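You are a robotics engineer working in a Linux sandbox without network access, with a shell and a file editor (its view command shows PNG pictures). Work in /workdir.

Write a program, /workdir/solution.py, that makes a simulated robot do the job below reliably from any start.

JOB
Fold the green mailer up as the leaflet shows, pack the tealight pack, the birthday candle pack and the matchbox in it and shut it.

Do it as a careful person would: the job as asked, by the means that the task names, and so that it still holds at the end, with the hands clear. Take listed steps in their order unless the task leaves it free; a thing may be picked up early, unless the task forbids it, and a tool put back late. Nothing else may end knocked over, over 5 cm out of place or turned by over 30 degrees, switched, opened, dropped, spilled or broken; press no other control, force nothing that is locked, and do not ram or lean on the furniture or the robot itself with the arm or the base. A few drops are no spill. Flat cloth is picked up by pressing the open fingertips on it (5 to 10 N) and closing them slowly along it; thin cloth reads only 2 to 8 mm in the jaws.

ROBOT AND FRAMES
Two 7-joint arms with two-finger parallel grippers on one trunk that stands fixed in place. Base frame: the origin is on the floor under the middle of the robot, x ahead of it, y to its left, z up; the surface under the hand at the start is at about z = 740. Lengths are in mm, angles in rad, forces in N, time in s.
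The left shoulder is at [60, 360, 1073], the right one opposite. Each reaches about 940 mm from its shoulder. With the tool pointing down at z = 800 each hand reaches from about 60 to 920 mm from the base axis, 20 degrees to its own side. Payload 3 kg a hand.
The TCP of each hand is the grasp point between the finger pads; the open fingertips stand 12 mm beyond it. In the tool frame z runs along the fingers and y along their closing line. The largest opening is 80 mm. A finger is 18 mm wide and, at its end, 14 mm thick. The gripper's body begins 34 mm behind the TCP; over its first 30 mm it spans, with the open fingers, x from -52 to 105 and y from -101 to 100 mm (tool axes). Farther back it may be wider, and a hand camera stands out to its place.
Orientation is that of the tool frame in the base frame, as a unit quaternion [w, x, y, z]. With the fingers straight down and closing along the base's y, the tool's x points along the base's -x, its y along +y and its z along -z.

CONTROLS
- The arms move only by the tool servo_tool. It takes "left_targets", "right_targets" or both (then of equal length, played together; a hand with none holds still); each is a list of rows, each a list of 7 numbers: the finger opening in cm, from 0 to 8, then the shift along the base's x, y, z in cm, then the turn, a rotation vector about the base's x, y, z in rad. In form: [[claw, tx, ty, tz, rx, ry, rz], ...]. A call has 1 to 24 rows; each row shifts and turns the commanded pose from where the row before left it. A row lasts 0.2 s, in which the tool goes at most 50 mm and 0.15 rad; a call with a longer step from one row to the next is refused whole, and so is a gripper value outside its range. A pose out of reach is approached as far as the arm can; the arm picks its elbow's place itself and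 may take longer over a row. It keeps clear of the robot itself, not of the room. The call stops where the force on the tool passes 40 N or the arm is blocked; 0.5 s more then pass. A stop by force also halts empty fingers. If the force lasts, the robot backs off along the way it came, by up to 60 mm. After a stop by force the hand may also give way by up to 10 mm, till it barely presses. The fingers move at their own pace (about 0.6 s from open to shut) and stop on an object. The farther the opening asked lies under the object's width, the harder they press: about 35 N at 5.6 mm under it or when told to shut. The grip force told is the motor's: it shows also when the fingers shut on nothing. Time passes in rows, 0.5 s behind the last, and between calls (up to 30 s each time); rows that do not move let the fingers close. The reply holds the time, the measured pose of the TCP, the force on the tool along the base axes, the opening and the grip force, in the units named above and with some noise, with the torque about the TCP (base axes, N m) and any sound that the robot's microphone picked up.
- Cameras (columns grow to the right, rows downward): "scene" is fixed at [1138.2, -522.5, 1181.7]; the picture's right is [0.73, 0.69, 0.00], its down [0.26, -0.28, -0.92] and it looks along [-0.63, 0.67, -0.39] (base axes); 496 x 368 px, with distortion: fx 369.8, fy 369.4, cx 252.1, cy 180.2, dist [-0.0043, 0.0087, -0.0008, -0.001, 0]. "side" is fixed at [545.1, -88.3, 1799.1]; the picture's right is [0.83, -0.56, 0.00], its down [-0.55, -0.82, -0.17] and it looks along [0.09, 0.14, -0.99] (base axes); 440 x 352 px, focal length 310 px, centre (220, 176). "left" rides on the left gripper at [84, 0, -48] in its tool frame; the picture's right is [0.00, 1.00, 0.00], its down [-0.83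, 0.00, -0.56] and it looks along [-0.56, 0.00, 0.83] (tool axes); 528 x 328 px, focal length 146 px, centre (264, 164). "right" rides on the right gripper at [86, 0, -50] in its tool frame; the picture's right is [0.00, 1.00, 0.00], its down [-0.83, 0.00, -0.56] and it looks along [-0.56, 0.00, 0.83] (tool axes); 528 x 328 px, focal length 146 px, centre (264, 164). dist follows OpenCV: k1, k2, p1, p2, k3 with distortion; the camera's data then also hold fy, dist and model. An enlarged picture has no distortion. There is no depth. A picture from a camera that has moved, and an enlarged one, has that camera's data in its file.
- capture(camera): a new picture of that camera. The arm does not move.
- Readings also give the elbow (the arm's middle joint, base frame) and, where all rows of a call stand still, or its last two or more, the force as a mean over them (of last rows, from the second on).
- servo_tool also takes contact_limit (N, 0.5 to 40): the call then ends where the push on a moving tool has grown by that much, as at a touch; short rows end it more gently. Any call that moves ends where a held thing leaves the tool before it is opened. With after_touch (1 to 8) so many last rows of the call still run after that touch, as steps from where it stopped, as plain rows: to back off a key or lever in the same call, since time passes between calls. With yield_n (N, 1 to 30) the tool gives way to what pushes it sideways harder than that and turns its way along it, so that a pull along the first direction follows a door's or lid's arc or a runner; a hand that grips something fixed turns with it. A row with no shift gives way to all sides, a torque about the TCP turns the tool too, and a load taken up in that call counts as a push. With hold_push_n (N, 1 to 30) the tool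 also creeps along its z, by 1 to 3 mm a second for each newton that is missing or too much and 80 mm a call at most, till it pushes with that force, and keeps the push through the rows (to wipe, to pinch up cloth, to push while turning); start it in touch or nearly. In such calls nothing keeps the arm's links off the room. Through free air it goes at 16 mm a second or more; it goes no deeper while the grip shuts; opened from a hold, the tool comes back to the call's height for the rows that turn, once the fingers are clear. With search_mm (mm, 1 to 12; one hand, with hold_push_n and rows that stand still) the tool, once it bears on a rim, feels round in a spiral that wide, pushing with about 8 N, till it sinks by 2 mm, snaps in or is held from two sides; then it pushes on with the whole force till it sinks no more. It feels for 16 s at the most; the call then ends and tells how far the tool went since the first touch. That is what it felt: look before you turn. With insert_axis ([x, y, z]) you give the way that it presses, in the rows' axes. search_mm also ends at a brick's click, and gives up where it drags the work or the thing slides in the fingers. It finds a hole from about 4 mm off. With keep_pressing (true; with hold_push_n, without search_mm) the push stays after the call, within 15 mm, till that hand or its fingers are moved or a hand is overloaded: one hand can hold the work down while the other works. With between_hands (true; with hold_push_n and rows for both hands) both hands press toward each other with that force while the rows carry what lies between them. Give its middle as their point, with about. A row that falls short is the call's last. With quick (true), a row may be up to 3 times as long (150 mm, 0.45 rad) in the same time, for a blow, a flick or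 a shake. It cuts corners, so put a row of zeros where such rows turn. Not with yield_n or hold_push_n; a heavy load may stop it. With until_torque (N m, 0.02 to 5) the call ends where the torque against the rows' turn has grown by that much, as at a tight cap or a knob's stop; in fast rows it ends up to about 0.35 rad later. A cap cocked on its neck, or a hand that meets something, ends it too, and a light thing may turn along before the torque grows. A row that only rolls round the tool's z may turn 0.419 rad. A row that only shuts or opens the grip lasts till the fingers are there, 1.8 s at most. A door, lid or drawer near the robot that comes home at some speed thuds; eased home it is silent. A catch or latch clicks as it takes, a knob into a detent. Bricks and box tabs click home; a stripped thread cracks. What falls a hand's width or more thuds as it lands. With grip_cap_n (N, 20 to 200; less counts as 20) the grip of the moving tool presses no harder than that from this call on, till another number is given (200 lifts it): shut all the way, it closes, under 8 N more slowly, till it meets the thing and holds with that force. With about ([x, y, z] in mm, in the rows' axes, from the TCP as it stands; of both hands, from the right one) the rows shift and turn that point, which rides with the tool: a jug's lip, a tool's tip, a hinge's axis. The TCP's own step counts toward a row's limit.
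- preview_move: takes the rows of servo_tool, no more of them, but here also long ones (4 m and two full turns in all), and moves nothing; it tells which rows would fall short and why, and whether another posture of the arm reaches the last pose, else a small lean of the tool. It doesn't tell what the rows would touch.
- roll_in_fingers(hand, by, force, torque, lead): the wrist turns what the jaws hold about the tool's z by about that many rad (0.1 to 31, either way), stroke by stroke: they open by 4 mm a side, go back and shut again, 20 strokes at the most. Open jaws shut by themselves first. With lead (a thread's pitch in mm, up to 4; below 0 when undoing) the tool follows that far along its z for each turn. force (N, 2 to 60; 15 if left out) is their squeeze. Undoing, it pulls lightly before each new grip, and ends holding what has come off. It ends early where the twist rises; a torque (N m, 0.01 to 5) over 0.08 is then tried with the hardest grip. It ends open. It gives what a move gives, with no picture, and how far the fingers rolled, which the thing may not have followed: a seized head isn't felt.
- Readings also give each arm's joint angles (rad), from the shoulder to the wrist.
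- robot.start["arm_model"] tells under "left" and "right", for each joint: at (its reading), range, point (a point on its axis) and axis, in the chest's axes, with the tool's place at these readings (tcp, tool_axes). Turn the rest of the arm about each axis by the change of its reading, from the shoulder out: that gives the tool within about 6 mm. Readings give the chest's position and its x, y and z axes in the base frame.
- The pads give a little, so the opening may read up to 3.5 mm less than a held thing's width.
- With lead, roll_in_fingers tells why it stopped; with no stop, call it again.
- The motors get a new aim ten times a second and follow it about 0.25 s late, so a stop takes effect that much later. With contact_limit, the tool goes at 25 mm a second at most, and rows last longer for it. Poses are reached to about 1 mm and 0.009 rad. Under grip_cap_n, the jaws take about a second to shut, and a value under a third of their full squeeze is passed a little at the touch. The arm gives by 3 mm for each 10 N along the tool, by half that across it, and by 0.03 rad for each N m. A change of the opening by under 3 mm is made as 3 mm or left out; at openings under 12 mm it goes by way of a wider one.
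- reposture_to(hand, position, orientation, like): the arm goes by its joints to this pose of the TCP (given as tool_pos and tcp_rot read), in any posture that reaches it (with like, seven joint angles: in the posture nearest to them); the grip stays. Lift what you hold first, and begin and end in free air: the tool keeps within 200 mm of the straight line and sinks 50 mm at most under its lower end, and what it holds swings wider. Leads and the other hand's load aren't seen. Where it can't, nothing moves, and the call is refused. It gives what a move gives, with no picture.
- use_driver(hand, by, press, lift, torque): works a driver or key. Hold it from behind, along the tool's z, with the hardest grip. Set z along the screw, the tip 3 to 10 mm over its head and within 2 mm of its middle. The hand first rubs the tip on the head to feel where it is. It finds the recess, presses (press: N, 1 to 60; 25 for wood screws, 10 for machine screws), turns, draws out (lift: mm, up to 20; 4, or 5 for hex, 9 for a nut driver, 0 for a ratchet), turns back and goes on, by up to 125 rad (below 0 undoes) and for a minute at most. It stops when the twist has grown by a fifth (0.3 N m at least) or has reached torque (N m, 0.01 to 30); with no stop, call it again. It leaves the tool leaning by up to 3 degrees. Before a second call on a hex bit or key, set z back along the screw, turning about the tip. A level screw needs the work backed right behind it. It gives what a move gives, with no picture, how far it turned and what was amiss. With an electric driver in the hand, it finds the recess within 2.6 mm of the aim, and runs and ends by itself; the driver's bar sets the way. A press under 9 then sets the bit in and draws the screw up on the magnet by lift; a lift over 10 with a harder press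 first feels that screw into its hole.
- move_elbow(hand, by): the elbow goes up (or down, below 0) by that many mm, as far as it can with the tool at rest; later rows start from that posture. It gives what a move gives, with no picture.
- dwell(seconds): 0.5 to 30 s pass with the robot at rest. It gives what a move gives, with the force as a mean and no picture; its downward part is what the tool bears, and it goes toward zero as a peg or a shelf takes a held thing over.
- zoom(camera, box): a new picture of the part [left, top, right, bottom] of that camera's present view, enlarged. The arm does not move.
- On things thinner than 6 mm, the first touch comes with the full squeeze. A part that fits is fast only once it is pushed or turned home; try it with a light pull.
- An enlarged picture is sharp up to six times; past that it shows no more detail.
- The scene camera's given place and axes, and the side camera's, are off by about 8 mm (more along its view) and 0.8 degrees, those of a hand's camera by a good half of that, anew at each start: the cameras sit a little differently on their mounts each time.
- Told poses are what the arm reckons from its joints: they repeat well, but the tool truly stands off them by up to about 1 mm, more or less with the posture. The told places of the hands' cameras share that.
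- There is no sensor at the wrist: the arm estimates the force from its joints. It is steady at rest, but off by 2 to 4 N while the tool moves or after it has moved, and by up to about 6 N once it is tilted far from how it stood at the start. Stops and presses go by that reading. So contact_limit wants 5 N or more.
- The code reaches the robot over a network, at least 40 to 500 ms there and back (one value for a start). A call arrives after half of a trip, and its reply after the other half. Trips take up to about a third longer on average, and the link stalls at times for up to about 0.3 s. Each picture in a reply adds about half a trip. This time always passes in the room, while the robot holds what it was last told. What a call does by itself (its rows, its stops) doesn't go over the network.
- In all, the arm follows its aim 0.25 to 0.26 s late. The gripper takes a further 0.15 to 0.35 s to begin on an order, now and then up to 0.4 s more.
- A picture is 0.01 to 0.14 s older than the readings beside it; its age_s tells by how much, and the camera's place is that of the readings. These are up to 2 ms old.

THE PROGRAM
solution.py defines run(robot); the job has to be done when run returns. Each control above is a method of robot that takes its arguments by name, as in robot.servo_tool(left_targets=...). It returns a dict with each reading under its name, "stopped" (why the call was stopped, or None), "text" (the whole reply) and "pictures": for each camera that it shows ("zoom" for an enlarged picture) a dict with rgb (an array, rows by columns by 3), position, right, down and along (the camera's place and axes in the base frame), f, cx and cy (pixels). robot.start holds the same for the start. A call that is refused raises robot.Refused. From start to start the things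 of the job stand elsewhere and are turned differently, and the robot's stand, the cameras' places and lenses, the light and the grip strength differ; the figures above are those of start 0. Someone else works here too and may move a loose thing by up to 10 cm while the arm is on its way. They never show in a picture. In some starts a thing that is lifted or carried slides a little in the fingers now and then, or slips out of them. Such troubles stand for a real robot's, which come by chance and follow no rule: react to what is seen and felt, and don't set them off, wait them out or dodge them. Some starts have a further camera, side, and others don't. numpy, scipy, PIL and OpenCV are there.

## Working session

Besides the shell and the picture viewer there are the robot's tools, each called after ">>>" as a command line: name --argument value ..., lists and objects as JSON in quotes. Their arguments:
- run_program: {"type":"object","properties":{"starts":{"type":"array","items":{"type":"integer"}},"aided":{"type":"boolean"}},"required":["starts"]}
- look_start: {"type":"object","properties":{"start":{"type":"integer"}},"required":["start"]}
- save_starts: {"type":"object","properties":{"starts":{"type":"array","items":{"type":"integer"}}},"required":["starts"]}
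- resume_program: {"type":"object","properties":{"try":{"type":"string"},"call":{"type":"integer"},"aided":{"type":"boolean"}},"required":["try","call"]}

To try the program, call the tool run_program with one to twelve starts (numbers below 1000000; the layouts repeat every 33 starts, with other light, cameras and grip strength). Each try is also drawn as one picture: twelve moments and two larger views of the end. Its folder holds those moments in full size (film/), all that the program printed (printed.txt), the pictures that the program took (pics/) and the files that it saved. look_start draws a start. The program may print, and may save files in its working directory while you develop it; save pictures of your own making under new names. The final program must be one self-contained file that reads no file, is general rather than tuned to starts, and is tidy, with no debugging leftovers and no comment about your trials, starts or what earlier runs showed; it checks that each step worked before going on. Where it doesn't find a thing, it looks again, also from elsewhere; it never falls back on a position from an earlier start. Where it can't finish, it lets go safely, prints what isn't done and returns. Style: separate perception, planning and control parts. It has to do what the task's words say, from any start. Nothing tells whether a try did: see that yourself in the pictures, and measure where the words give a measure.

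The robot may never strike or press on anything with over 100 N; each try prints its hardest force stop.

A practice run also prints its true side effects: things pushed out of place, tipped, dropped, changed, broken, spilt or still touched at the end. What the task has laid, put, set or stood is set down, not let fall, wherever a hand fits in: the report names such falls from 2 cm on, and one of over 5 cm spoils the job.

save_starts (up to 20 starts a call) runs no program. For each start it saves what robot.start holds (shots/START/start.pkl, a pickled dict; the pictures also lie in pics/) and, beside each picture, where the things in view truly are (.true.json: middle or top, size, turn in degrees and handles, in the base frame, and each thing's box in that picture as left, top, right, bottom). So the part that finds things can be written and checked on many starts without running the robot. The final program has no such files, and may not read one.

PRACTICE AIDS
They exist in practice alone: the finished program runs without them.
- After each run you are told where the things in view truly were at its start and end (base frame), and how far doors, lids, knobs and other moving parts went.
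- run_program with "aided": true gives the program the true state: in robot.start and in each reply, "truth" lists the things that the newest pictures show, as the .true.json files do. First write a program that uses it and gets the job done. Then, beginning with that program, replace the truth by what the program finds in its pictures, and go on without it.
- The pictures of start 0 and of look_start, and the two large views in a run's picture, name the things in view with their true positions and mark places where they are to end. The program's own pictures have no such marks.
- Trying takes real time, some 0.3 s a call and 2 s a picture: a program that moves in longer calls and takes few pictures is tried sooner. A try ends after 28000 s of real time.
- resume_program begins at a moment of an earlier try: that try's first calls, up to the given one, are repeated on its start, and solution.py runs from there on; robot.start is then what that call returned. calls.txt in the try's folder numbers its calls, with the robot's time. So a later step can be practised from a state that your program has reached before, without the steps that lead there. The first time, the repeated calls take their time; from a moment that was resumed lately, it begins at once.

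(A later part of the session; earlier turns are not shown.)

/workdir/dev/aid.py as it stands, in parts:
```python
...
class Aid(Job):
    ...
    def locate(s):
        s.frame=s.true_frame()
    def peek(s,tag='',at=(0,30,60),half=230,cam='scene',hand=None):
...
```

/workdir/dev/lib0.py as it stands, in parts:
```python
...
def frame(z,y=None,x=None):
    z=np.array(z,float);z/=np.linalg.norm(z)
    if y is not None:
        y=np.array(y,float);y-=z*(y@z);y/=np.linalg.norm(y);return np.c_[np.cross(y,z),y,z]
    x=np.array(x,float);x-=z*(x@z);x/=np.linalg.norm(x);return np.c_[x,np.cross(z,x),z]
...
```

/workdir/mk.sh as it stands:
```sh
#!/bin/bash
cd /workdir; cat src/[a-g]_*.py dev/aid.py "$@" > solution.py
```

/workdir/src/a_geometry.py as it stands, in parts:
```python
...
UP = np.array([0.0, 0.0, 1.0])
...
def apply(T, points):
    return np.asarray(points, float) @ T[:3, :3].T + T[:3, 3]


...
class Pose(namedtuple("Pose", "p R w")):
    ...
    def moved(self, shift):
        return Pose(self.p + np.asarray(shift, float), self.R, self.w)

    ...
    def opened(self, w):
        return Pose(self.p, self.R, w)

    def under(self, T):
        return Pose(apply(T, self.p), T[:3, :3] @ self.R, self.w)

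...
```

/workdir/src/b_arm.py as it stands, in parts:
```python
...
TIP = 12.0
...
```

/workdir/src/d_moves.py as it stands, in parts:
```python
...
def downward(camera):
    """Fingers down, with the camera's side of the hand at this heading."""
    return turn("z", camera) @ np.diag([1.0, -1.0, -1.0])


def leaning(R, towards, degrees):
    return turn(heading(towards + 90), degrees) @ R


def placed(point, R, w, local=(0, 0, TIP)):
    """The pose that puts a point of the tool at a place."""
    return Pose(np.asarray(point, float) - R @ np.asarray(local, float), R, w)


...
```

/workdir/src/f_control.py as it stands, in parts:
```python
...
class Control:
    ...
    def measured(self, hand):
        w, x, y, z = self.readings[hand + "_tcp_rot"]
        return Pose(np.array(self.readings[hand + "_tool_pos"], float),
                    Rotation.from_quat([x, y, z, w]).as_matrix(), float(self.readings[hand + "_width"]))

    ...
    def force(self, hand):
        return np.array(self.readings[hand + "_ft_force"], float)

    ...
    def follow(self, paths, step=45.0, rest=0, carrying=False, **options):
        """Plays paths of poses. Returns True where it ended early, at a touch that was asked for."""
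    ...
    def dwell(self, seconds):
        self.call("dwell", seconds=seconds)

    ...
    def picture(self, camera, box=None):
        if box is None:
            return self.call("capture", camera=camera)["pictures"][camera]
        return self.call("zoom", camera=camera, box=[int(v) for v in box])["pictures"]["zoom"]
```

View /workdir/start0/pics/000_scene.png

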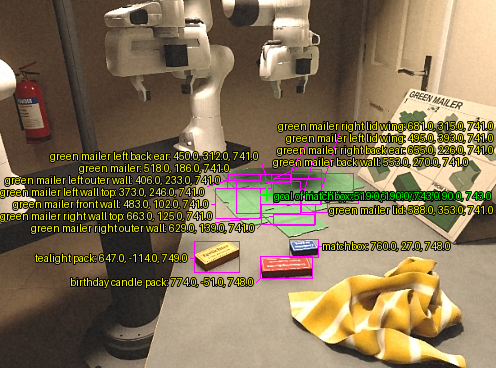

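```bash
cd /workdir; for r in 032 033 034 035 036 042 052; do echo == $r; cut -c1-220 runs/${r}_start8/printed.txt | tail -22; done; for i in 1 2 3 4 6; do echo -- x$i; cat dev/x$i.py; done; sed -n 1,40p dev/geo.py
```

```text
== 032
plan (4, {'work': 'left', 'hold': 'right'}, 0.68) 0.9s
#16 caught | front=84? fe+=-1? fe-=-1? wing-=40 | box [2.4 1.2 2. ] -1 0 | l[-9.4  1.6  6.5] r[ 3.2 -0.8 13. ] w 78.7 79.8
#19 pushed | front=84? fe+=-1? fe-=-1? wing-=125 | box [2.4 1.2 2. ] -1 0 | l[-2.8 -0.4  0.3] r[ 2.3 -0.1 12.7] w 79.8 79.8
#24 wing done | front=84 fe+=-1 fe-=-1? wing-=66 | box [1.1 0.6 2. ] 0 0 | l[-1.2 -0.4  0.7] r[-0.9 -2.4  0.8] w 79.9 79.9
plan (0, {'work': 'left', 'hold': 'right'}, 0.93) 0.2s
#39 gripped | front=84 fe+=-1 fe-=-1? wing-=74 | box [-0.1  0.1  1. ] 0 0 | l[-0.9  3.4  2.5] r[-0.1 -5.3 17.7] w 2.8 79.9
#43 upright | front=84? fe+=-1 back=66 lid=-5 fe-=-1? wing-=32 outer+=2 | box [ -0.4 -13.5   5. ] 5 2 | l[-4.6  7.5  2.8] r[ 1.7 -3.7 17. ] w 2.9 79.9
STOP stopped in row 14 (left hand): the force on the tool passed its limit at 42 N (the readings are from
FAILURE a move was stopped: stopped in row 14 (left hand): the force on the tool passed its limit at 42 N (the readings are from after the stop); the commanded pose is now the measured one
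#46 failed | front=84? fe+=-1 back=90 lid=2 fe-=-1? wing-=24 outer+=-3 outer-=1 top+=2 inner+=1 | box [  3.3 -24.3   3. ] 7 1 | l[-0.9  1.8  8.5] r[0.3 0.2 5.4] w 2.9 79.9
== 033
plan (0, {'work': 'left', 'hold': 'right'}, 0.95) 0.2s
#14 gripped | wing-=74 front=84 fe+=-1 fe-=-1 | box [-0.1  0.1  1. ] 0 0 | l[-1.2  1.8  0. ] r[ 0.4 -5.3 13.1] w 2.8 79.9
#18 upright | wing-=30 lid=-13 back=95 front=84 fe+=-1 fe-=-1 | box [-1.3 -3.7  1. ] 2 0 | l[-1.2  4.8  4.8] r[ 0.9 -4.3 11.7] w 2.9 79.9
#22 left | wing-=29 lid=-13 back=97 front=84 fe+=-1 fe-=-1 | box [-0.4 -4.   2. ] 2 0 | l[-2.1  3.4 14.1] r[-1.8 -0.6 -0.1] w 2.9 79.9
#26 pushed | wing-=23 lid=-39 back=139 be-=-11 front=84 fe+=-1 fe-=-1 outer-=2 | box [4.4 3.9 5. ] 6 3 | l[ 3.5 -3.9 12.6] r[-0.8 -1.7  0. ] w 2.8 79.9
#30 let go | wing-=42 lid=-20 back=78 be-=-1 front=84 fe+=-1 fe-=-1 | box [6.9 2.  1. ] 4 0 | l[1.4 1.5 0.4] r[-1.5 -1.8 -0.4] w 49.6 79.9
#34 back done | wing-=42 lid=-20 back=78 be+=-1 be-=-1 front=84 fe+=-1 fe-=-1 | box [6.9 2.  1. ] 4 0 | l[1.8 1.  0.2] r[ 0.1 -0.9 -0.3] w 49.6 79.9
== 034
#5 start | wing-=42 lid=-20 front=84 fe+=-1 be-=-1 fe-=-1 back=78 be+=-1 | box [ 0.2 -0.4  1. ] 0 0 | l[ 1.6 -0.   0.7] r[ 0.2 -1.1 -0.3] w 49.6 79.9
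plan (0, {'work': 'right', 'hold': 'left'}, 1.02) 0.2s
#16 pushed | wing-=42? lid=-20? front=121 fe+=2 be-=-1 fe-=-1 back=77 be+=-1 top+=1 | box [-2.8 10.6  1. ] 2 0 | l[-1.4  3.  20.4] r[ 0.8 -1.1  2.6] w 79.7 0.0
#21 ear done | wing-=42 lid=-20 front=84 fe+=4 be-=-1 fe-=-1 back=76 be+=-1 top+=1? inner+=1? | box [-2.1 20.1  1. ] 7 0 | l[-1.5 -0.5 -1.1] r[-2.9 -0.1 -0.1] w 79.7 0.0
#25 start | wing-=42 lid=-20 front=84 fe+=4 be-=-1 fe-=-1 back=76 be+=-1 top+=1? inner+=1? | box [-0.2  0.1  1. ] -0 0 | l[-1.5 -0.3 -1.1] r[-2.9  0.3 -0.1] w 79.7 0.0
plan (0, {'work': 'left', 'hold': 'right'}, 1.05) 0.2s
#36 pushed | wing-=42? lid=-20? front=93 fe+=4 be-=-1 fe-=13 back=74 be+=-1 top-=1 | box [12.7 26.2  2. ] -9 0 | l[-1.7  0.1 -0.1] r[ 4.2 -2.  12.7] w 0.0 79.9
#41 ear done | wing-=42 lid=-20 front=84 fe+=4 be-=-1? fe-=13 back=73 be+=-1 top-=1? inner-=1? | box [11.5 28.   1. ] -10 0 | l[-0.1 -0.5 -2.1] r[-2.7 -1.1 -1.1] w 0.0 79.9
#45 start | wing-=42 lid=-20 front=84 fe+=4 be-=-1? fe-=13 back=73 be+=-1 top-=1? inner-=1? | box [-0.3 -0.1  1. ] -0 0 | l[ 0.  -0.5 -2.1] r[-2.5 -1.5 -1.1] w 0.0 79.9
plan (1, {'work': 'right', 'hold': 'left'}, 0.78) 0.3s
#59 pushed | wing-=42? lid=-20? front=84? wing+=-19 fe+=4 fe-=13 back=61 be+=144 outer-=2 | box [-0.3 -0.1  5. ] 1 2 | l[ 1.6 -4.5 22. ] r[0.1 0.4 1.3] w 79.9 0.0
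#64 ear done | wing-=42 lid=-20 front=84? wing+=-19 fe+=4 fe-=13 back=60 be+=85 | box [-0.3 -0.1  2. ] 1 0 | l[-1.1 -0.1 -1.4] r[-0.8  0.5 -0.1] w 79.9 0.0
#68 start | wing-=42 lid=-20 front=84? wing+=-19 fe+=4 fe-=13 back=60 be+=85 | box [-0.2 -0.4  2. ] 0 0 | l[-1.1 -0.1 -1.4] r[-0.8  0.5 -0.1] w 79.9 0.0
plan (1, {'work': 'left', 'hold': 'right'}, 0.78) 0.3s
FAILURE no free way for the arms
#70 failed | wing-=42 lid=-20 front=84? wing+=-19 fe+=4 fe-=13 back=60 be+=85 | box [-0.2 -0.4  2. ] 0 0 | l[-1.1 -0.1 -1.4] r[-0.8  0.5 -0.1] w 79.9 0.0
== 035
plan (1, {'work': 'left', 'hold': 'right'}, 0.98) 0.4s
#16 gripped | wing-=74 front=84 fe+=-1 fe-=-1 | box [0.3 1.  1. ] 0 0 | l[0.2 1.5 0.6] r[ 0.  -3.9 15.3] w 2.8 79.9
#20 upright | wing-=31 lid=-19 back=105 front=84 fe+=-1 fe-=-1 | box [-1.3 -0.5  1. ] 1 0 | l[-0.5  6.1  1.5] r[-0.7 -5.1 14.4] w 3.1 79.9
#24 left | wing-=33 lid=-14 back=100 front=84 fe+=-1 fe-=-1 outer-=1 | box [  0.5 -17.    3. ] -2 1 | l[-0.5  1.7  7.4] r[-0.8 -0.2 -0.2] w 2.8 79.9
#28 pushed | wing-=29 lid=-37 back=140 be-=-14 front=84 fe+=-1 fe-=-1 outer-=2 | box [ 5.3 -2.8  5. ] 1 3 | l[ 3.3 -2.4 17. ] r[-0.8 -0.7  0. ] w 2.9 79.9
#32 straight | wing-=37 lid=-12 back=116 be-=-1 front=84 fe+=-1 fe-=-1 outer-=1 | box [-3.2  0.1  8. ] -12 5 | l[ 1.3 -1.   1.9] r[-0.4 -0.7  0.2] w 2.8 79.9
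#36 let go | wing-=47 lid=-18 back=80 be-=-1 front=84 fe+=-1 fe-=-1 top-=1 | box [-8.  -4.6  1. ] -15 0 | l[ 1.4 -0.2 -0.2] r[-0.7 -0.9  0.1] w 49.6 79.9
#40 back done | wing-=47 lid=-18 back=80 be+=-1 be-=-1? front=84 fe+=-1 fe-=-1? top-=1? inner-=1? | box [-8.  -4.6  1. ] -15 0 | l[1.8 1.8 0.1] r[-1.2 -2.7 -0.4] w 49.6 79.9
plan (0, {'work': 'right', 'hold': 'left'}, 0.99) 0.2s
#58 pushed | wing-=47? lid=-18? back=70 be+=119 be-=-1 front=84 fe+=-1 fe-=-1 | box [-0.  -0.5  2. ] 0 0 | l[ 0.3 -3.6 18. ] r[-1.4 -2.2  0. ] w 79.5 0.0
#63 ear done | wing-=47 lid=-18 back=68 be+=54 be-=-1 front=84? fe+=-1 fe-=-1 | box [0.1 0.4 2. ] 0 0 | l[-0.4  1.8  1. ] r[-1.1 -1.9  0.7] w 79.7 0.0
plan (0, {'work': 'right', 'hold': 'left'}, 1.03) 0.2s
#78 pushed | wing-=47? lid=-18? back=68 be+=54 be-=-1 front=81 fe+=123 fe-=-1 outer-=2 | box [0. 1. 6.] 0 3 | l[ 2.6 -2.4 19.5] r[ 1.9 -0.7  0.8] w 79.5 0.0
#83 ear done | wing-=48 lid=-18 back=68 be+=54 be-=-1 front=76 fe+=71 fe-=-1 | box [0. 1. 2.] 0 0 | l[0.1 0.3 0.9] r[-0.6 -0.7  0.2] w 79.7 0.0
plan (0, {'work': 'left', 'hold': 'right'}, 1.01) 0.2s
FAILURE no free way for the arms
#87 failed | wing-=48 lid=-18 back=68 be+=54 be-=-1 front=76 fe+=71 fe-=-1 | box [0.  0.1 2. ] 0 0 | l[0.1 0.3 0.9] r[-0.6 -0.7  0.2] w 79.7 0.0
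== 036
plan (1, {'work': 'left', 'hold': 'right'}, 0.69) 0.4s
#15 gripped | wing-=74 front=84 fe+=-1 fe-=-1 | box [0.3 1.  1. ] 0 0 | l[-1.1  1.4 -0.7] r[ 0.5 -5.  15.5] w 2.8 79.9
#19 upright | wing-=31 lid=-15 back=105 outer+=1 front=84 fe+=-1 fe-=-1 | box [-1.6 -1.5  1. ] 1 0 | l[-1.8  4.6  2.7] r[-0.7 -4.4 13.8] w 3.1 79.9
#23 left | wing-=32 lid=-12 back=103 outer+=1? front=84 fe+=-1 fe-=-1 | box [ 0.2 -8.4  2. ] -1 0 | l[-0.6  3.7  9.1] r[-0.5  0.5  1.4] w 2.9 79.9
#27 pushed | wing-=29 lid=-25 back=136 tuck=-15 be-=-7 outer+=1? front=84 fe+=-1 fe-=-1 outer-=2 | box [ 5.6 -1.8  5. ] 1 3 | l[ 1.3 -0.9 20. ] r[-0.3 -1.7 -1.3] w 2.9 79.9
#33 back done | wing-=48 lid=-9 back=78 be+=-1 tuck=-4 be-=-1? outer+=1 front=84 fe+=-1 fe-=-1 outer-=1? top-=1? | box [ 2.1 -5.9  1. ] -3 0 | l[-0.1  0.3  0.1] r[ 0.2 -2.   0. ] w 49.6 79.9
#36 waited | wing-=48 lid=-9 back=78 be+=-1 tuck=-4 be-=-1? outer+=1 front=84 fe+=-1 fe-=-1 outer-=1? top-=1? | box [ 2.1 -5.9  1. ] -3 0 | l[-0.   0.2  0.2] r[ 0.1 -2.1 -0.1] w 49.6 79.9
plan (0, {'work': 'right', 'hold': 'left'}, 0.97) 0.2s
#50 pushed | wing-=48? lid=-9? back=79 be+=121 tuck=-4? be-=-1 front=84 fe+=-1 fe-=-1 | box [ 0.7 -0.3  1. ] -1 0 | l[-1.2 -3.6 19.7] r[-0.7 -1.9  2.2] w 79.4 0.0
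#55 ear done | wing-=48 lid=-10 wing+=1 back=72 be+=70 tuck=-4 be-=-1 front=84? fe+=-1 fe-=-1 | box [0. 1. 1.] 0 0 | l[-0.3  0.8 -0.4] r[-0.8 -2.3 -0.1] w 79.7 0.0
plan (0, {'work': 'right', 'hold': 'left'}, 1.06) 0.2s
#68 pushed | wing-=48? lid=-10? wing+=1? back=72 be+=70 tuck=-4? be-=-1 front=88 fe+=128 fe-=-1 top+=1 | box [-1.1  3.4  2. ] 1 0 | l[-0.4 -0.7 16. ] r[ 0.5 -1.6  1.3] w 79.7 0.0
#73 ear done | wing-=48 lid=-10 wing+=1 back=72 be+=70 tuck=-4 be-=-1 front=81? fe+=75 fe-=-1 top+=1? inner+=1? | box [-1.1  3.4  2. ] 1 0 | l[ 0.2 -0.6 -2. ] r[-0.8 -1.1  1.7] w 79.7 0.0
plan (0, {'work': 'left', 'hold': 'right'}, 0.96) 0.2s
#87 pushed | wing-=48? lid=-10? wing+=1? back=75 be+=70 tuck=-4? be-=117 front=81 fe+=75 fe-=-1 | box [-0.2  0.1  2. ] -0 0 | l[0.2 0.2 0. ] r[-1.5 -4.1 15.3] w 0.0 79.9
#92 ear done | wing-=63 lid=-10 wing+=1 back=73 be+=70 tuck=-4 be-=68 front=81? fe+=75 fe-=-1 | box [0.1 1.  2. ] -0 0 | l[ 1.3  1.3 -1.1] r[-1.7 -0.3 -1.9] w 0.0 79.9
plan None 0.2s
FAILURE the arms cannot reach
#96 failed | wing-=63 lid=-10 wing+=1 back=73 be+=70 tuck=-4 be-=68 front=81? fe+=75 fe-=-1 | box [-0.  0.  2.] 0 0 | l[ 1.3  1.3 -1.1] r[-1.7 -0.3 -1.9] w 0.0 79.9
== 042
plan (0, {'work': 'right', 'hold': 'left'}, 0.52) 1.0s
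#15 caught | wing-=63? tuck=-4? wing+=1? lid=-10? be-=68 be+=70? fe+=75 fe-=-1 top+=12 inner+=30 front=90 back=73 | box [-3.5 -1.   2. ] 0 0 | l[-6.4 -0.8 12.1] r[11.8  0.5  7.4] w 2.9 78.4
#24 carried | wing-=63? tuck=-4? wing+=1 lid=-10? be-=68 be+=89 fe+=89 fe-=-1 top+=-1 inner+=23 front=90 outer+=88 outer-=1 back=73? | box [-1.   0.3  3. ] 0 1 | l[-1.5  3.2 12.8] r[ 0.5 -0.9 -0.7] w 2.9 2.8
#33 raised | wing-=62 tuck=-4 wing+=1 lid=-10 be-=68? be+=70 fe+=81 fe-=-1 inner+=37 front=84 outer+=47 outer-=1? back=69 | box [-0.3 -1.   1. ] 0 0 | l[ 0.2  1.4 -2.3] r[-0.8 -1.5  1.1] w 39.9 50.3
plan (0, {'work': 'right', 'hold': 'left'}, 1.02) 0.2s
#44 held | wing-=29 tuck=-4 wing+=1 lid=-8 be-=68 be+=78 fe+=81? fe-=-1? inner+=37 front=84? outer+=41 outer-=1 back=83 | box [ -1.7 -13.3   3. ] -3 1 | l[-0.3  3.3  5.6] r[-0.8 -0.1  0.6] w 2.8 60.2
#47 pushing | wing-=28 tuck=-4 wing+=-1 lid=-8 be-=68 be+=90 fe+=90 fe-=-1? top+=12 inner+=76 front=84? outer+=90 outer-=1? back=83 | box [ -4.5 -15.5   2. ] -3 0 | l[0.  2.5 4.5] r[ 2.5 -1.7  4.2] w 2.8 60.2
#50 backed | wing-=28 tuck=-4? wing+=-2 lid=-8 be-=68 be+=90 fe+=90 fe-=-1? top+=10 inner+=84 front=80 outer+=90 outer-=1? back=82 | box [ -4.2 -14.6   2. ] -3 0 | l[-0.7  3.2  5.4] r[1.6 0.5 1.2] w 2.8 60.3
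#53 over | wing-=27 tuck=-4? wing+=-2 lid=-8 be-=68 be+=90 fe+=90 fe-=-1? top+=10 inner+=130 front=80 outer+=90 outer-=1? back=82 | box [ -1.7 -13.3   2. ] -2 0 | l[-0.2  2.6  4.1] r[ 0.1 -0.4  2. ] w 2.8 41.9
#56 closing | wing-=25 tuck=-4? wing+=-2 lid=-8 be-=68 be+=90 fe+=90 fe-=-1? top+=47 inner+=123 front=80 outer+=90 outer-=1? back=82 | box [  0.2 -13.8   2. ] -1 0 | l[-0.9  1.7  5. ] r[-2.8 -1.   2.8] w 2.8 15.5
#59 shut | wing-=25 tuck=-4? wing+=-2 lid=-8 be-=68 be+=90 fe+=90 fe-=-1? top+=57 inner+=122 front=81 outer+=90 outer-=1? back=82 | box [ -0.1 -14.8   2. ] -1 1 | l[-1.2  1.9  4.3] r[ 0.  -0.3  1.7] w 2.8 8.8
#62 pressed | wing-=25 tuck=-4? wing+=-2 lid=-8 be-=68 be+=90 fe+=90 fe-=-1? top+=58 inner+=122 front=82 outer+=90 outer-=1? back=82 | box [ -0.8 -13.6   2. ] -1 0 | l[-2.4  1.3  4.1] r[ 2.7 -4.8 11. ] w 2.8 8.8
#70 done | wing-=44 tuck=-4 wing+=-2 lid=-9 be-=68? be+=77 fe+=80 fe-=-1? top+=31 inner+=73 front=82 outer+=51 outer-=1? back=78 | box [ -1.8 -10.1   1. ] -1 0 | l[0.4 1.8 1.3] r[-1.  -0.3 -1.3] w 50.3 29.8
== 052
(22, 4, 0, 0) [85.6 17.4 42.2] {'outer+': 90.3, 'top+': 45.4, 'inner+': 122.5, 'front': 80.8, 'back': 81.7} [-4.7 -1.6  0.9] 22.3 [ 1.2 -0.3  2. ]
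(22, 4, -17, 0) [85.5  0.5 42.5] {'outer+': 90.4, 'top+': 52.7, 'inner+': 121.6, 'front': 81.2, 'back': 81.7} [-3.2  1.8  1.6] 22.3 [-1.7 -6.7  4. ]
(22, 4, -17, 7) [86.1  1.6 38.7] {'outer+': 90.4, 'top+': 53.5, 'inner+': 120.8, 'front': 81.6, 'back': 81.7} [-3.   2.3  7.4] 22.1 [-1.4 -5.8  2. ]
(22, 4, -17, 10) [85.9  1.9 37.3] {'outer+': 90.4, 'top+': 54.5, 'inner+': 120.1, 'front': 81.7, 'back': 81.7} [-1.   1.5 11.1] 22.1 [-2.4 -5.5  1. ]
(22, 2, -17, 10) [85.2  2.1 37. ] {'outer+': 90.4, 'top+': 55.8, 'inner+': 118.8, 'front': 81.9, 'back': 81.8} [ 1.4 -0.7 12.9] 22.0 [-2.4 -5.5  1. ]
(22, 0, -17, 10) [83.9  2.1 36.9] {'outer+': 90.5, 'top+': 57.3, 'inner+': 116.8, 'front': 81.9, 'back': 81.8} [ 3.3  0.3 11. ] 21.8 [-3.6 -6.2  1. ]
(18, -2, -17, 10) [82.3  1.6 36.7] {'outer+': 90.5, 'top+': 59.2, 'inner+': 116.5, 'front': 82.1, 'back': 81.9} [ 4.1 -0.  10.2] 18.1 [-3.6 -6.2  1. ]
(18, -2, -17, 13) [81.8  1.6 36.3] {'outer+': 90.5, 'top+': 64.0, 'inner+': 111.4, 'front': 82.3, 'back': 82.2} [ 4.9 -2.  15.6] 18.1 [-3.6 -6.2  1. ]
(18, -2, -17, 16) [81.7  1.8 36.1] {'outer+': 90.5, 'top+': 67.5, 'inner+': 107.6, 'front': 82.6, 'back': 82.5} [ 5.5 -6.1 22.3] 18.1 [-4.6 -5.9  1. ]
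(13, 0, -17, 16) [81.3  1.9 36. ] {'outer+': 90.4, 'top+': 68.6, 'inner+': 108.7, 'front': 82.8, 'back': 82.7} [-0.5 -2.6 18.5] 13.4 [-4.6 -5.9  1. ]
(0, 2, -17, 16) [81.6  2.  36. ] {'outer+': 90.0, 'top+': 69.1, 'inner+': 111.0, 'front': 82.8, 'back': 82.7} [-5.2 -0.2 17.1] 9.7 [-4.6 -5.9  1. ]
(24, 2, -17, 16) [81.7  3.1 36.9] {'outer+': 89.5, 'top+': 61.4, 'inner+': 108.3, 'front': 82.8, 'back': 81.9} [-1.3 -0.7 -0.1] 24.5 [-3.1 -4.3  2. ]
#30 up | inner+=73 outer+=50 be+=79 wing-=26 top+=39 fe+=81 back=80 wing+=-2 be-=68 lid=-7 front=83? tuck=-4 | box [-0.6 -2.9  2. ] 0 0 | l[ 1.1 -0.4  4. ] r[-3.  -1.9 -0.9] w 2.8 24.4
-- x1
def main(j):
    j.locate();j.perform([lift_lid('-')]);j.peek('end')
-- x2
def pad_face(point, push, camera, slope, w):
    R = leaning(downward(push + 90 * camera), push + 180, slope)
    return placed(point, R, w, (0, -camera * w / 2, TIP))
def main(j):
    c=j.control;j.locate()
    def go(P,**k): c.follow({'left':[p.mirrored().under(j.frame) for p in P]},**k)
    def f(gap,z,slope,w): return pad_face((72+gap,264,z),180,1,slope,w)
    for (z0,slope,feed,w,st) in ((.5,3,1,70,2),(.5,3,.4,70,2),(0,3.5,.4,70,2),(.5,3,.4,80,2),(1,4.5,.4,70,2),(.5,3,0.1,70,2)):
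        go([f(12,20,slope,w)],rest=2);j.locate()
        go([f(8,5,slope,w)],step=8);go([f(8,z0,slope,w),f(3,z0,slope,w)],step=2.5,rest=2)
        F0=c.force('left');z=c.measured('left').p[2]-c.aim['left'].p[2]
        go([f(-1,z0,slope,w),f(-1-6*feed,6,slope+2,w),f(-1-6*feed-2,16,slope+5,w)],step=st)
        j.locate();print((z0,slope,feed,w,st),'tuck z',j.T['tuck flap']['centre'][2],{k:v for k,v in j.tfolds.items() if v},'yaw %.1f'%yaw_of(j.frame),F0,'%.1f'%z,c.force('left'),c.readings['left_width'])
    go([f(12,40,0,80)],rest=2)
    c.picture('left',[20,100,200,220]);c.picture('left',[330,100,510,220])
-- x3
def main(j):
    j.locate();j.perform(fold_back('-'));j.peek('back done');j.control.dwell(30);j.peek('waited')
    for wall,side in(('back','+'),('front','+'),('back','-'),('front','-')):
        j.locate();j.perform(fold_ear(wall,side,j.tfolds));j.peek('ear done')
-- x4
def main(j):
    j.handview=True
    j.locate();j.tfolds.setdefault('front',81);j.perform(raise_side('+',j.tfolds));j.peek('raised')
    j.locate();j.perform(roll_side('+',j.tfolds,True));j.peek('done')
-- x6
def main(j):
    j.locate();c=j.control;c.aim['left']=c.aim['left'].moved(-UP*0)
    flap=Flap(160,0,0,62,1);W=flap.lift(95)[1].work
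    for i,P in enumerate(W[:15]):
        c.follow({'right':[P.under(j.frame)]},step=3.5)
        c.picture('right');print(i,apply(np.linalg.inv(j.frame),c.measured('right').p)-P.p,P.p,{k:j.tfolds.get(k) for k in('outer+','top+','inner+')},j.T['green mailer']['tilt'],j.frame[:3,:3].T@c.force('right'),j.frame[:3,:3].T@c.force('left'))
# ---- geometry: hands, arms, blank
def T4(R=np.eye(3),p=(0,0,0)):
    T=np.eye(4);T[:3,:3]=R;T[:3,3]=p;return T
def box(x0,x1,y0,y1,z0,z1,R=np.eye(3)):
    return (R@np.array([(x0+x1)/2,(y0+y1)/2,(z0+z1)/2]),R,np.abs([x1-x0,y1-y0,z1-z0])/2)
def hand_boxes(w):
    h=w/2
    B={'tip+':box(-9,9,h,h+14,-6,12),'tip-':box(-9,9,-h-14,-h,-6,12),
       'fin+':box(-10,10,h+6,h+22,-20,-6),'fin-':box(-10,10,-h-22,-h-6,-20,-6),
       'root+':box(-10,10,h+12,h+26,-34,-20),'root-':box(-10,10,-h-26,-h-12,-34,-20),
       'palm':box(-22,22,-100,100,-55,-34),'palm2':box(-27,27,-103,103,-78,-55),'palm3':box(-32,32,-103,103,-100,-78),
       'blk':box(-52,-22,-16,16,-82,-35),'plug':box(-12,12,40,104,-126,-100),
       'stalk':box(30,80,-5,5,-100,-62),
       'wrist':box(-42,42,-42,42,-260,-100),'wrist2':box(-42,42,-42,42,-260,-100,rot('z',45)),
       'nose':box(40,90,-30,30,-140,-105,rot('z',225))}
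    B['cam']=(np.array([93.5,0,-61.5]),rot('y',-34),np.array([15.,15,15]))
    return B
def place(B,R,p): return {k:(R@c+p,R@A,h) for k,(c,A,h) in B.items()}
def box_pts(b,step=8):
    c,A,h=b;g=[np.linspace(-v,v,max(2,int(2*v/step)+2)) for v in h]
    P=np.stack(np.meshgrid(*g,indexing='ij'),-1).reshape(-1,3)
    P=P[(np.abs(P)>h-1e-6).sum(1)>=2]
    return P@A.T+c
def sd(b,P):
    c,A,h=b;q=np.abs((P-c)@A)-h
def clear(A,B,skip=()):
    best=(1e9,None,None)
    for ka,a in A.items():
        pa=None
        for kb,b in B.items():
            if ka in skip or kb in skip: continue
            if np.linalg.norm(a[0]-b[0])-np.linalg.norm(a[2])-np.linalg.norm(b[2])>best[0]: continue
            if pa is None: pa=box_pts(a)
            d=min(sd(b,pa).min(),sd(a,box_pts(b)).min())
            if d<best[0]: best=(round(float(d),1),ka,kb)
    return best
def lowest(A,skip=('tip+','tip-')):
    return min((round(float(c[2]-np.abs(R[2])@h),1),k) for k,(c,R,h) in A.items() if k not in skip)
# panel: parent, pivot, axis, rectangle in the flat blank
```

```bash
cd /workdir; sed -n 172,184p runs/042_start8/calls.txt | cut -c1-150; cat > dev/x5.py <<'E'
def astride(z, slope, w, x=90.3):
    return placed((x, 0, z), leaning(downward(270), 0, slope), w, (0, -w / 2, TIP))
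def main(j):
    j.locate();c=j.control;c.aim['left']=c.aim['left'].opened(0)
    def show(t):
        c.picture('right');print(t,apply(np.linalg.inv(j.frame),c.measured('right').p),{k:j.tfolds.get(k) for k in('outer+','top+','inner+','front','back')},j.frame[:3,:3].T@c.force('right'),c.readings['right_width'],apply(np.linalg.inv(j.frame),j.T['green mailer']['centre']))
    c.follow({'right':[astride(64,35,16,220).under(j.frame)]},rest=3)
    for v in((64,35,16,130),(64,35,16,105),(64,35,16,90),(61,30,16,90),(58,25,16,90),(55,20,16,90),(51,15,16,90),(45,8,16,90),(38,0,13,90),(30,0,13,90)):
        c.follow({'right':[astride(*v).under(j.frame)]},step=10 if v[3]>100 else 3,rest=2);show(v)
    c.follow({'right':[astride(30,0,10).opened(0).under(j.frame)]},rest=4);show('shut')
    c.follow({'right':[astride(25,0,10).opened(0).under(j.frame)]},step=1.5,rest=2);show('pressed')
    c.follow({'right':[astride(29,0,10).opened(24).under(j.frame)]},rest=3);show('open')
    c.follow({'right':[astride(90,0,10).opened(24).under(j.frame)]},step=10);j.peek('up')
E
./mk.sh dev/x5.py
```

```text
172 348.2 s reposture_to
173 349.6 s servo_tool
174 351.5 s servo_tool
175 353.1 s servo_tool
176 355.5 s servo_tool
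177 358.0 s servo_tool
178 358.3 s zoom
179 358.6 s capture
180 362.1 s servo_tool
181 362.4 s zoom
182 362.8 s capture
183 364.7 s servo_tool
184 364.9 s zoom
```

>>> resume_program --try "042_start8" --call 179 --aided true

```text
start 8: the program ran to its end; ended at 395 s after 34 calls; force stops 0; side effects: parcel left dust is still touched; picture: runs/053_start8/film.png
truly, at the start (base frame, mm): green mailer middle [536.0, 137.0, 741.0], turned -71.0 degrees; tealight pack middle [744.0, -168.0, 749.0], turned 167.0 degrees; green mailer inside top [540.0, 139.0, 743.0], turned -71.0 degrees; birthday candle pack middle [743.0, -15.0, 748.0], turned 124.0 degrees; matchbox middle [812.0, 34.0, 748.0], turned 137.0 degrees; green mailer left back ear middle [586.0, 272.0, 741.0], turned to 0.0 degrees (shut 90.0, open 0.0); green mailer left wall top middle [486.0, 286.0, 741.0], turned to 0.0 degrees (shut 90.0, open 0.0); green mailer left outer wall middle [498.0, 252.0, 741.0], turned to -0.0 degrees (shut 90.0, open 0.0); green mailer left inner wall middle [475.0, 319.0, 741.0], turned to 0.0 degrees (shut 90.0, open 0.0); green mailer left lid wing middle [676.0, 292.0, 741.0], turned to 0.0 degrees (shut 90.0, open 0.0); green mailer back wall middle [623.0, 167.0, 741.0], turned to -0.0 degrees (shut 90.0, open 0.0); green mailer right inner wall middle [598.0, -45.0, 741.0], turned to 0.0 degrees (shut 90.0, open 0.0); green mailer left front ear middle [415.0, 214.0, 741.0], turned to -0.0 degrees (shut 90.0, open 0.0); green mailer right wall top middle [587.0, -11.0, 741.0], turned to 0.0 degrees (shut 90.0, open 0.0); green mailer lid middle [708.0, 196.0, 741.0], turned to -0.0 degrees (shut 90.0, open 0.0); green mailer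 right outer wall middle [575.0, 23.0, 741.0], turned to -0.0 degrees (shut 90.0, open 0.0)
truly, at the end (base frame, mm): green mailer middle [526.0, 136.0, 742.0], turned -76.0 degrees; tealight pack middle [744.0, -168.0, 749.0], turned 167.0 degrees; green mailer inside top [530.0, 137.0, 744.0], turned -76.0 degrees; birthday candle pack middle [743.0, -15.0, 748.0], turned 124.0 degrees; matchbox middle [812.0, 34.0, 748.0], turned 137.0 degrees; green mailer left lid wing middle [572.0, 249.0, 865.0], turned to 28.6 degrees (shut 90.0, open 0.0); green mailer right inner wall middle [550.0, 38.0, 812.0], turned to 74.7 degrees (shut 90.0, open 0.0); green mailer right wall top middle [557.0, 10.0, 796.0], turned to 31.1 degrees (shut 90.0, open 0.0); green mailer right back ear middle [583.0, 58.0, 777.0], turned to 80.8 degrees (shut 90.0, open 0.0); green mailer right front ear middle [510.0, 40.0, 777.0], turned to 79.8 degrees (shut 90.0, open 0.0); green mailer right outer wall middle [552.0, 30.0, 768.0], turned to 50.3 degrees (shut 90.0, open 0.0); green mailer right lid wing middle [630.0, 58.0, 863.0], turned to 1.4 degrees (shut 90.0, open 0.0); green mailer left back ear middle [541.0, 237.0, 775.0], turned to 67.9 degrees (shut 90.0, open 0.0); green mailer lid middle [606.0, 156.0, 862.0], turned to -8.8 degrees (shut 90.0, open 0.0); green mailer back wall middle [587.0, 151.0, 774.0], turned to 82.7 degrees (shut 90.0, open 0.0); green mailer front wall middle [464.0, 121.0, 774.0], turned to 81.5 degrees (shut 90.0, open 0.0)
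truly, parts that move: green mailer left back ear turns from 90 (shut) to 0 (open) degrees: 0 at the start, 0 to 68 on the way, 67.9 at the end; green mailer left wall top turns from 90 (shut) to 0 (open) degrees: 0 at the start, -0.2 to 0 on the way, -0.2 at the end; green mailer left outer wall turns from 90 (shut) to 0 (open) degrees: -0 at the start, -0 to 1.2 on the way, 1.1 at the end; green mailer left inner wall turns from 90 (shut) to 0 (open) degrees: 0 at the start, 0 to 0.2 on the way, 0.2 at the end; green mailer left lid wing turns from 90 (shut) to 0 (open) degrees: 0 at the start, 0 to 62.6 on the way, 28.6 at the end; green mailer back wall turns from 90 (shut) to 0 (open) degrees: -0 at the start, -0 to 83 on the way, 82.7 at the end; green mailer right inner wall turns from 90 (shut) to 0 (open) degrees: 0 at the start, 0 to 130.9 on the way, 74.7 at the end; green mailer left front ear turns from 90 (shut) to 0 (open) degrees: -0 at the start, -0.8 to -0 on the way, -0.8 at the end
(64, 35, 16, 130) [130.6  -0.5  79.3] {'outer+': 58.3, 'top+': 7.5, 'inner+': 75.7, 'front': None, 'back': 82.5} [-0.9  0.5  3. ] 16.1 [-0.2 -0.9  3. ]
(64, 35, 16, 105) [105.9  -0.1  80.8] {'outer+': 77.3, 'top+': 9.1, 'inner+': 78.8, 'front': None, 'back': 82.5} [ 0.2 -0.   3.9] 16.2 [-1.2 -0.7  1. ]
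(64, 35, 16, 90) [90.8  0.3 80.6] {'outer+': 89.3, 'top+': 9.1, 'inner+': 76.0, 'front': 79.6, 'back': 82.4} [ 0.2 -1.1  3.8] 16.2 [-1.2 -0.7  1. ]
(61, 30, 16, 90) [88.5  0.4 79.1] {'outer+': 90.2, 'top+': 11.3, 'inner+': 87.8, 'front': 79.6, 'back': 82.6} [-1.4 -1.9  7. ] 16.4 [-1.2 -0.7  1. ]
(58, 25, 16, 90) [87.3  0.5 75.2] {'outer+': 90.2, 'top+': 12.4, 'inner+': 108.9, 'front': 79.6, 'back': 82.6} [-2.  -1.8  8.5] 16.4 [-1.2 -0.7  1. ]
(55, 20, 16, 90) [86.3  0.5 71.7] {'outer+': 89.1, 'top+': 11.1, 'inner+': 122.9, 'front': 79.6, 'back': 82.7} [-1.1 -1.1  7.3] 16.4 [-1.2 -0.7  1. ]
(51, 15, 16, 90) [84.   0.3 67.8] {'outer+': 90.3, 'top+': 11.2, 'inner+': 130.9, 'front': 79.7, 'back': 82.8} [-5.  -0.5  8.6] 16.7 [-1.2 -0.7  1. ]
(45, 8, 16, 90) [82.1  0.9 63.7] {'outer+': 90.3, 'top+': 22.0, 'inner+': 128.3, 'front': 79.9, 'back': 82.9} [-4.7 -0.7 11.2] 17.1 [-1.2 -0.7  1. ]
(38, 0, 13, 90) [81.9  1.3 56.9] {'outer+': 90.3, 'top+': 43.0, 'inner+': 123.5, 'front': 80.2, 'back': 83.0} [-2.7 -0.2 14. ] 14.0 [-1.2 -0.7  1. ]
STOP stopped in row 2 (right hand): the held thing left the tool; the commanded pose is now the measured 
(30, 0, 13, 90) [82.9  1.9 45.5] {'outer+': 90.3, 'top+': 49.4, 'inner+': 121.9, 'front': 80.8, 'back': 82.9} [-2.3  0.8  6.1] 13.9 [0.  0.1 1. ]
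shut [84.7  1.1 43.8] {'outer+': 90.4, 'top+': 56.9, 'inner+': 122.4, 'front': 81.1, 'back': 82.9} [-4.3  0.2  3.4] 9.0 [-1.   0.3  1. ]
pressed [84.8  1.1 43.7] {'outer+': 90.4, 'top+': 58.2, 'inner+': 121.3, 'front': 81.4, 'back': 82.9} [-2.8 -2.9 12.4] 8.8 [-1.   0.3  1. ]
open [85.8  0.8 41.8] {'outer+': 90.0, 'top+': 51.2, 'inner+': 118.5, 'front': 81.5, 'back': 82.8} [-2.7 -0.4  0.6] 23.9 [0.2 1.  2. ]
#34 up | wing-=29 inner+=75 top+=31 be-=68 lid=-9 outer+=50 tuck=-4? be+=81 back=83 wing+=1 outer-=1? fe+=80 front=82 | box [-2.2 -0.4  2. ] 0 0 | l[-0.1  0.5  0.1] r[-0.7 -1.1 -0.8] w 2.8 23.8
```

```bash
cd /workdir; cat > dev/x5.py <<'E'
def main(j):
    j.locate();c=j.control;P=c.aim['right'].opened(14);c.aim['left']=c.aim['left'].opened(0);X=j.frame[:3,0];Y=j.frame[:3,1]
    def show(t):
        c.picture('right');print(t,apply(np.linalg.inv(j.frame),c.measured('right').p),{k:j.tfolds.get(k) for k in('outer+','top+','inner+','front','back')},j.frame[:3,:3].T@c.force('right'),c.readings['right_width'],apply(np.linalg.inv(j.frame),j.T['green mailer']['centre']))
    for w,x,y,d,t in((20,4,-17,0,0),(20,2,-17,10,0),(15,0,-17,16,0),(15,0,-17,16,10),(15,0,-17,19,0),(15,0,-17,19,10),(15,0,-17,21,0),(15,0,-17,21,10),(0,2,-17,21,0),(15,0,-17,23,0),(15,0,-17,23,10),(0,2,-17,23,0),(24,2,-17,16,0)):
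        if t: c.dwell(t)
        else: c.follow({'right':[P.moved(-UP*d+X*x+Y*y).opened(w)]},step=1.5,rest=3)
        show((w,x,y,d,t))
    c.follow({'right':[P.moved(UP*60).opened(24)]},step=10);j.peek('up')
E
./mk.sh dev/x5.py
```

```text
(no output)
```

>>> resume_program --try "042_start8" --call 189 --aided true

```text
start 8: the program ran to its end; ended at 423 s after 22 calls; force stops 1, the hardest at 40 N; side effects: parcel left dust is still touched; parcel right side is still touched; parcel right inner is still touched; parcel right roll is still touched; picture: runs/054_start8/film.png
truly, at the start (base frame, mm): green mailer middle [536.0, 137.0, 741.0], turned -71.0 degrees; tealight pack middle [744.0, -168.0, 749.0], turned 167.0 degrees; green mailer inside top [540.0, 139.0, 743.0], turned -71.0 degrees; birthday candle pack middle [743.0, -15.0, 748.0], turned 124.0 degrees; matchbox middle [812.0, 34.0, 748.0], turned 137.0 degrees; green mailer left back ear middle [586.0, 272.0, 741.0], turned to 0.0 degrees (shut 90.0, open 0.0); green mailer left wall top middle [486.0, 286.0, 741.0], turned to 0.0 degrees (shut 90.0, open 0.0); green mailer left outer wall middle [498.0, 252.0, 741.0], turned to -0.0 degrees (shut 90.0, open 0.0); green mailer left inner wall middle [475.0, 319.0, 741.0], turned to 0.0 degrees (shut 90.0, open 0.0); green mailer left lid wing middle [676.0, 292.0, 741.0], turned to 0.0 degrees (shut 90.0, open 0.0); green mailer back wall middle [623.0, 167.0, 741.0], turned to -0.0 degrees (shut 90.0, open 0.0); green mailer right inner wall middle [598.0, -45.0, 741.0], turned to 0.0 degrees (shut 90.0, open 0.0); green mailer left front ear middle [415.0, 214.0, 741.0], turned to -0.0 degrees (shut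 90.0, open 0.0); green mailer right wall top middle [587.0, -11.0, 741.0], turned to 0.0 degrees (shut 90.0, open 0.0); green mailer lid middle [708.0, 196.0, 741.0], turned to -0.0 degrees (shut 90.0, open 0.0); green mailer right outer wall middle [575.0, 23.0, 741.0], turned to -0.0 degrees (shut 90.0, open 0.0)
truly, at the end (base frame, mm): green mailer middle [522.0, 135.0, 741.0], turned -77.0 degrees; tealight pack middle [744.0, -168.0, 749.0], turned 167.0 degrees; green mailer inside top [526.0, 136.0, 743.0], turned -77.0 degrees; birthday candle pack middle [743.0, -15.0, 748.0], turned 124.0 degrees; matchbox middle [812.0, 34.0, 748.0], turned 137.0 degrees; green mailer right inner wall middle [540.0, 55.0, 777.0], turned to 114.3 degrees (shut 90.0, open 0.0); green mailer right outer wall middle [542.0, 49.0, 774.0], turned to 90.1 degrees (shut 90.0, open 0.0); green mailer left lid wing middle [571.0, 247.0, 865.0], turned to 28.1 degrees (shut 90.0, open 0.0); green mailer right back ear middle [577.0, 60.0, 776.0], turned to 89.7 degrees (shut 90.0, open 0.0); green mailer right wall top middle [541.0, 52.0, 808.0], turned to 65.6 degrees (shut 90.0, open 0.0); green mailer right front ear middle [505.0, 44.0, 776.0], turned to 89.7 degrees (shut 90.0, open 0.0); green mailer back wall middle [583.0, 149.0, 774.0], turned to 82.8 degrees (shut 90.0, open 0.0); green mailer right lid wing middle [627.0, 55.0, 861.0], turned to -1.5 degrees (shut 90.0, open 0.0); green mailer front wall middle [460.0, 120.0, 773.0], turned to 82.8 degrees (shut 90.0, open 0.0); green mailer left back ear middle [538.0, 236.0, 775.0], turned to 67.9 degrees (shut 90.0, open 0.0); green mailer lid middle [604.0, 154.0, 861.0], turned to -10.0 degrees (shut 90.0, open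 0.0)
truly, parts that move: green mailer left back ear turns from 90 (shut) to 0 (open) degrees: 0 at the start, 0 to 67.9 on the way, 67.9 at the end; green mailer left wall top turns from 90 (shut) to 0 (open) degrees: 0 at the start, 0 to 0 on the way, 0 at the end; green mailer left outer wall turns from 90 (shut) to 0 (open) degrees: -0 at the start, -0 to -0 on the way, -0 at the end; green mailer left inner wall turns from 90 (shut) to 0 (open) degrees: 0 at the start, 0 to 0 on the way, 0 at the end; green mailer left lid wing turns from 90 (shut) to 0 (open) degrees: 0 at the start, 0 to 29 on the way, 28.1 at the end; green mailer back wall turns from 90 (shut) to 0 (open) degrees: -0 at the start, -0 to 82.8 on the way, 82.8 at the end; green mailer right inner wall turns from 90 (shut) to 0 (open) degrees: 0 at the start, 0 to 123.2 on the way, 114.3 at the end; green mailer left front ear turns from 90 (shut) to 0 (open) degrees: -0 at the start, -0 to -0 on the way, -0 at the end
(20, 4, -17, 0, 0) [84.7  0.7 42.6] {'outer+': 90.4, 'top+': 52.9, 'inner+': 121.7, 'front': 81.1, 'back': 81.7} [-7.5  0.7 -0.3] 20.3 [-2.  -7.7  4. ]
(20, 2, -17, 10, 0) [84.4  2.  37.1] {'outer+': 90.4, 'top+': 54.2, 'inner+': 120.2, 'front': 81.6, 'back': 81.7} [-3.3  1.6  9.3] 20.2 [-2.4 -5.5  1. ]
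(15, 0, -17, 16, 0) [83.   2.4 36.4] {'outer+': 90.4, 'top+': 64.3, 'inner+': 112.6, 'front': 82.2, 'back': 82.1} [ 1.9 -4.2 21. ] 15.1 [-2.4 -5.5  1. ]
(15, 0, -17, 16, 10) [82.6  2.6 36. ] {'outer+': 90.4, 'top+': 68.7, 'inner+': 108.3, 'front': 82.8, 'back': 82.7} [-0.6 -2.3 19.1] 15.1 [-3.3 -5.2  1. ]
(15, 0, -17, 19, 0) [82.2  2.7 35.8] {'outer+': 90.4, 'top+': 69.2, 'inner+': 107.7, 'front': 82.8, 'back': 82.8} [ 1.4 -5.6 25.8] 15.0 [-3.3 -5.2  1. ]
(15, 0, -17, 19, 10) [82.1  2.8 35.8] {'outer+': 90.4, 'top+': 68.8, 'inner+': 108.1, 'front': 82.9, 'back': 82.8} [ 0.9 -5.1 25.7] 15.1 [-3.3 -5.2  1. ]
(15, 0, -17, 21, 0) [81.9  2.9 35.8] {'outer+': 90.4, 'top+': 69.4, 'inner+': 107.5, 'front': 82.9, 'back': 82.8} [ 1.  -4.8 29.2] 15.0 [-3.3 -5.2  1. ]
(15, 0, -17, 21, 10) [81.9  3.1 35.6] {'outer+': 90.4, 'top+': 69.4, 'inner+': 107.4, 'front': 82.9, 'back': 82.8} [ 0.6 -4.2 29.1] 15.0 [-3.3 -5.2  1. ]
STOP stopped in row 4 (right hand): the force on the tool passed its limit at 40 N (the readings are from
FAILURE a move was stopped: stopped in row 4 (right hand): the force on the tool passed its limit at 40 N (the readings are from after the stop); the commanded pose is now the measured one
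#22 failed | inner+=114 outer+=90 be+=90 wing-=28 top+=66 fe+=90 back=83 wing+=-2 be-=68 lid=-10 front=83 | box [-4. -4.  1.] -3 0 | l[-1.2 -2.1  1.4] r[-2.8 -0.1  1.3] w 2.8 9.7
```

```bash
cd /workdir; sed -i 's/for w,x,y,d,t in(.*$/for w,x,y,d,t in((20,4,-17,0,0),(20,2,-17,10,0),(10,0,-17,12,0),(10,0,-17,16,0),(10,0,-17,16,5),(10,0,-17,19,0),(10,0,-17,19,10),(10,0,-17,21,0),(10,0,-17,21,10),(10,0,-17,10,0),(24,2,-17,10,0)):/' dev/x5.py; ./mk.sh dev/x5.py
```

```text
(no output)
```

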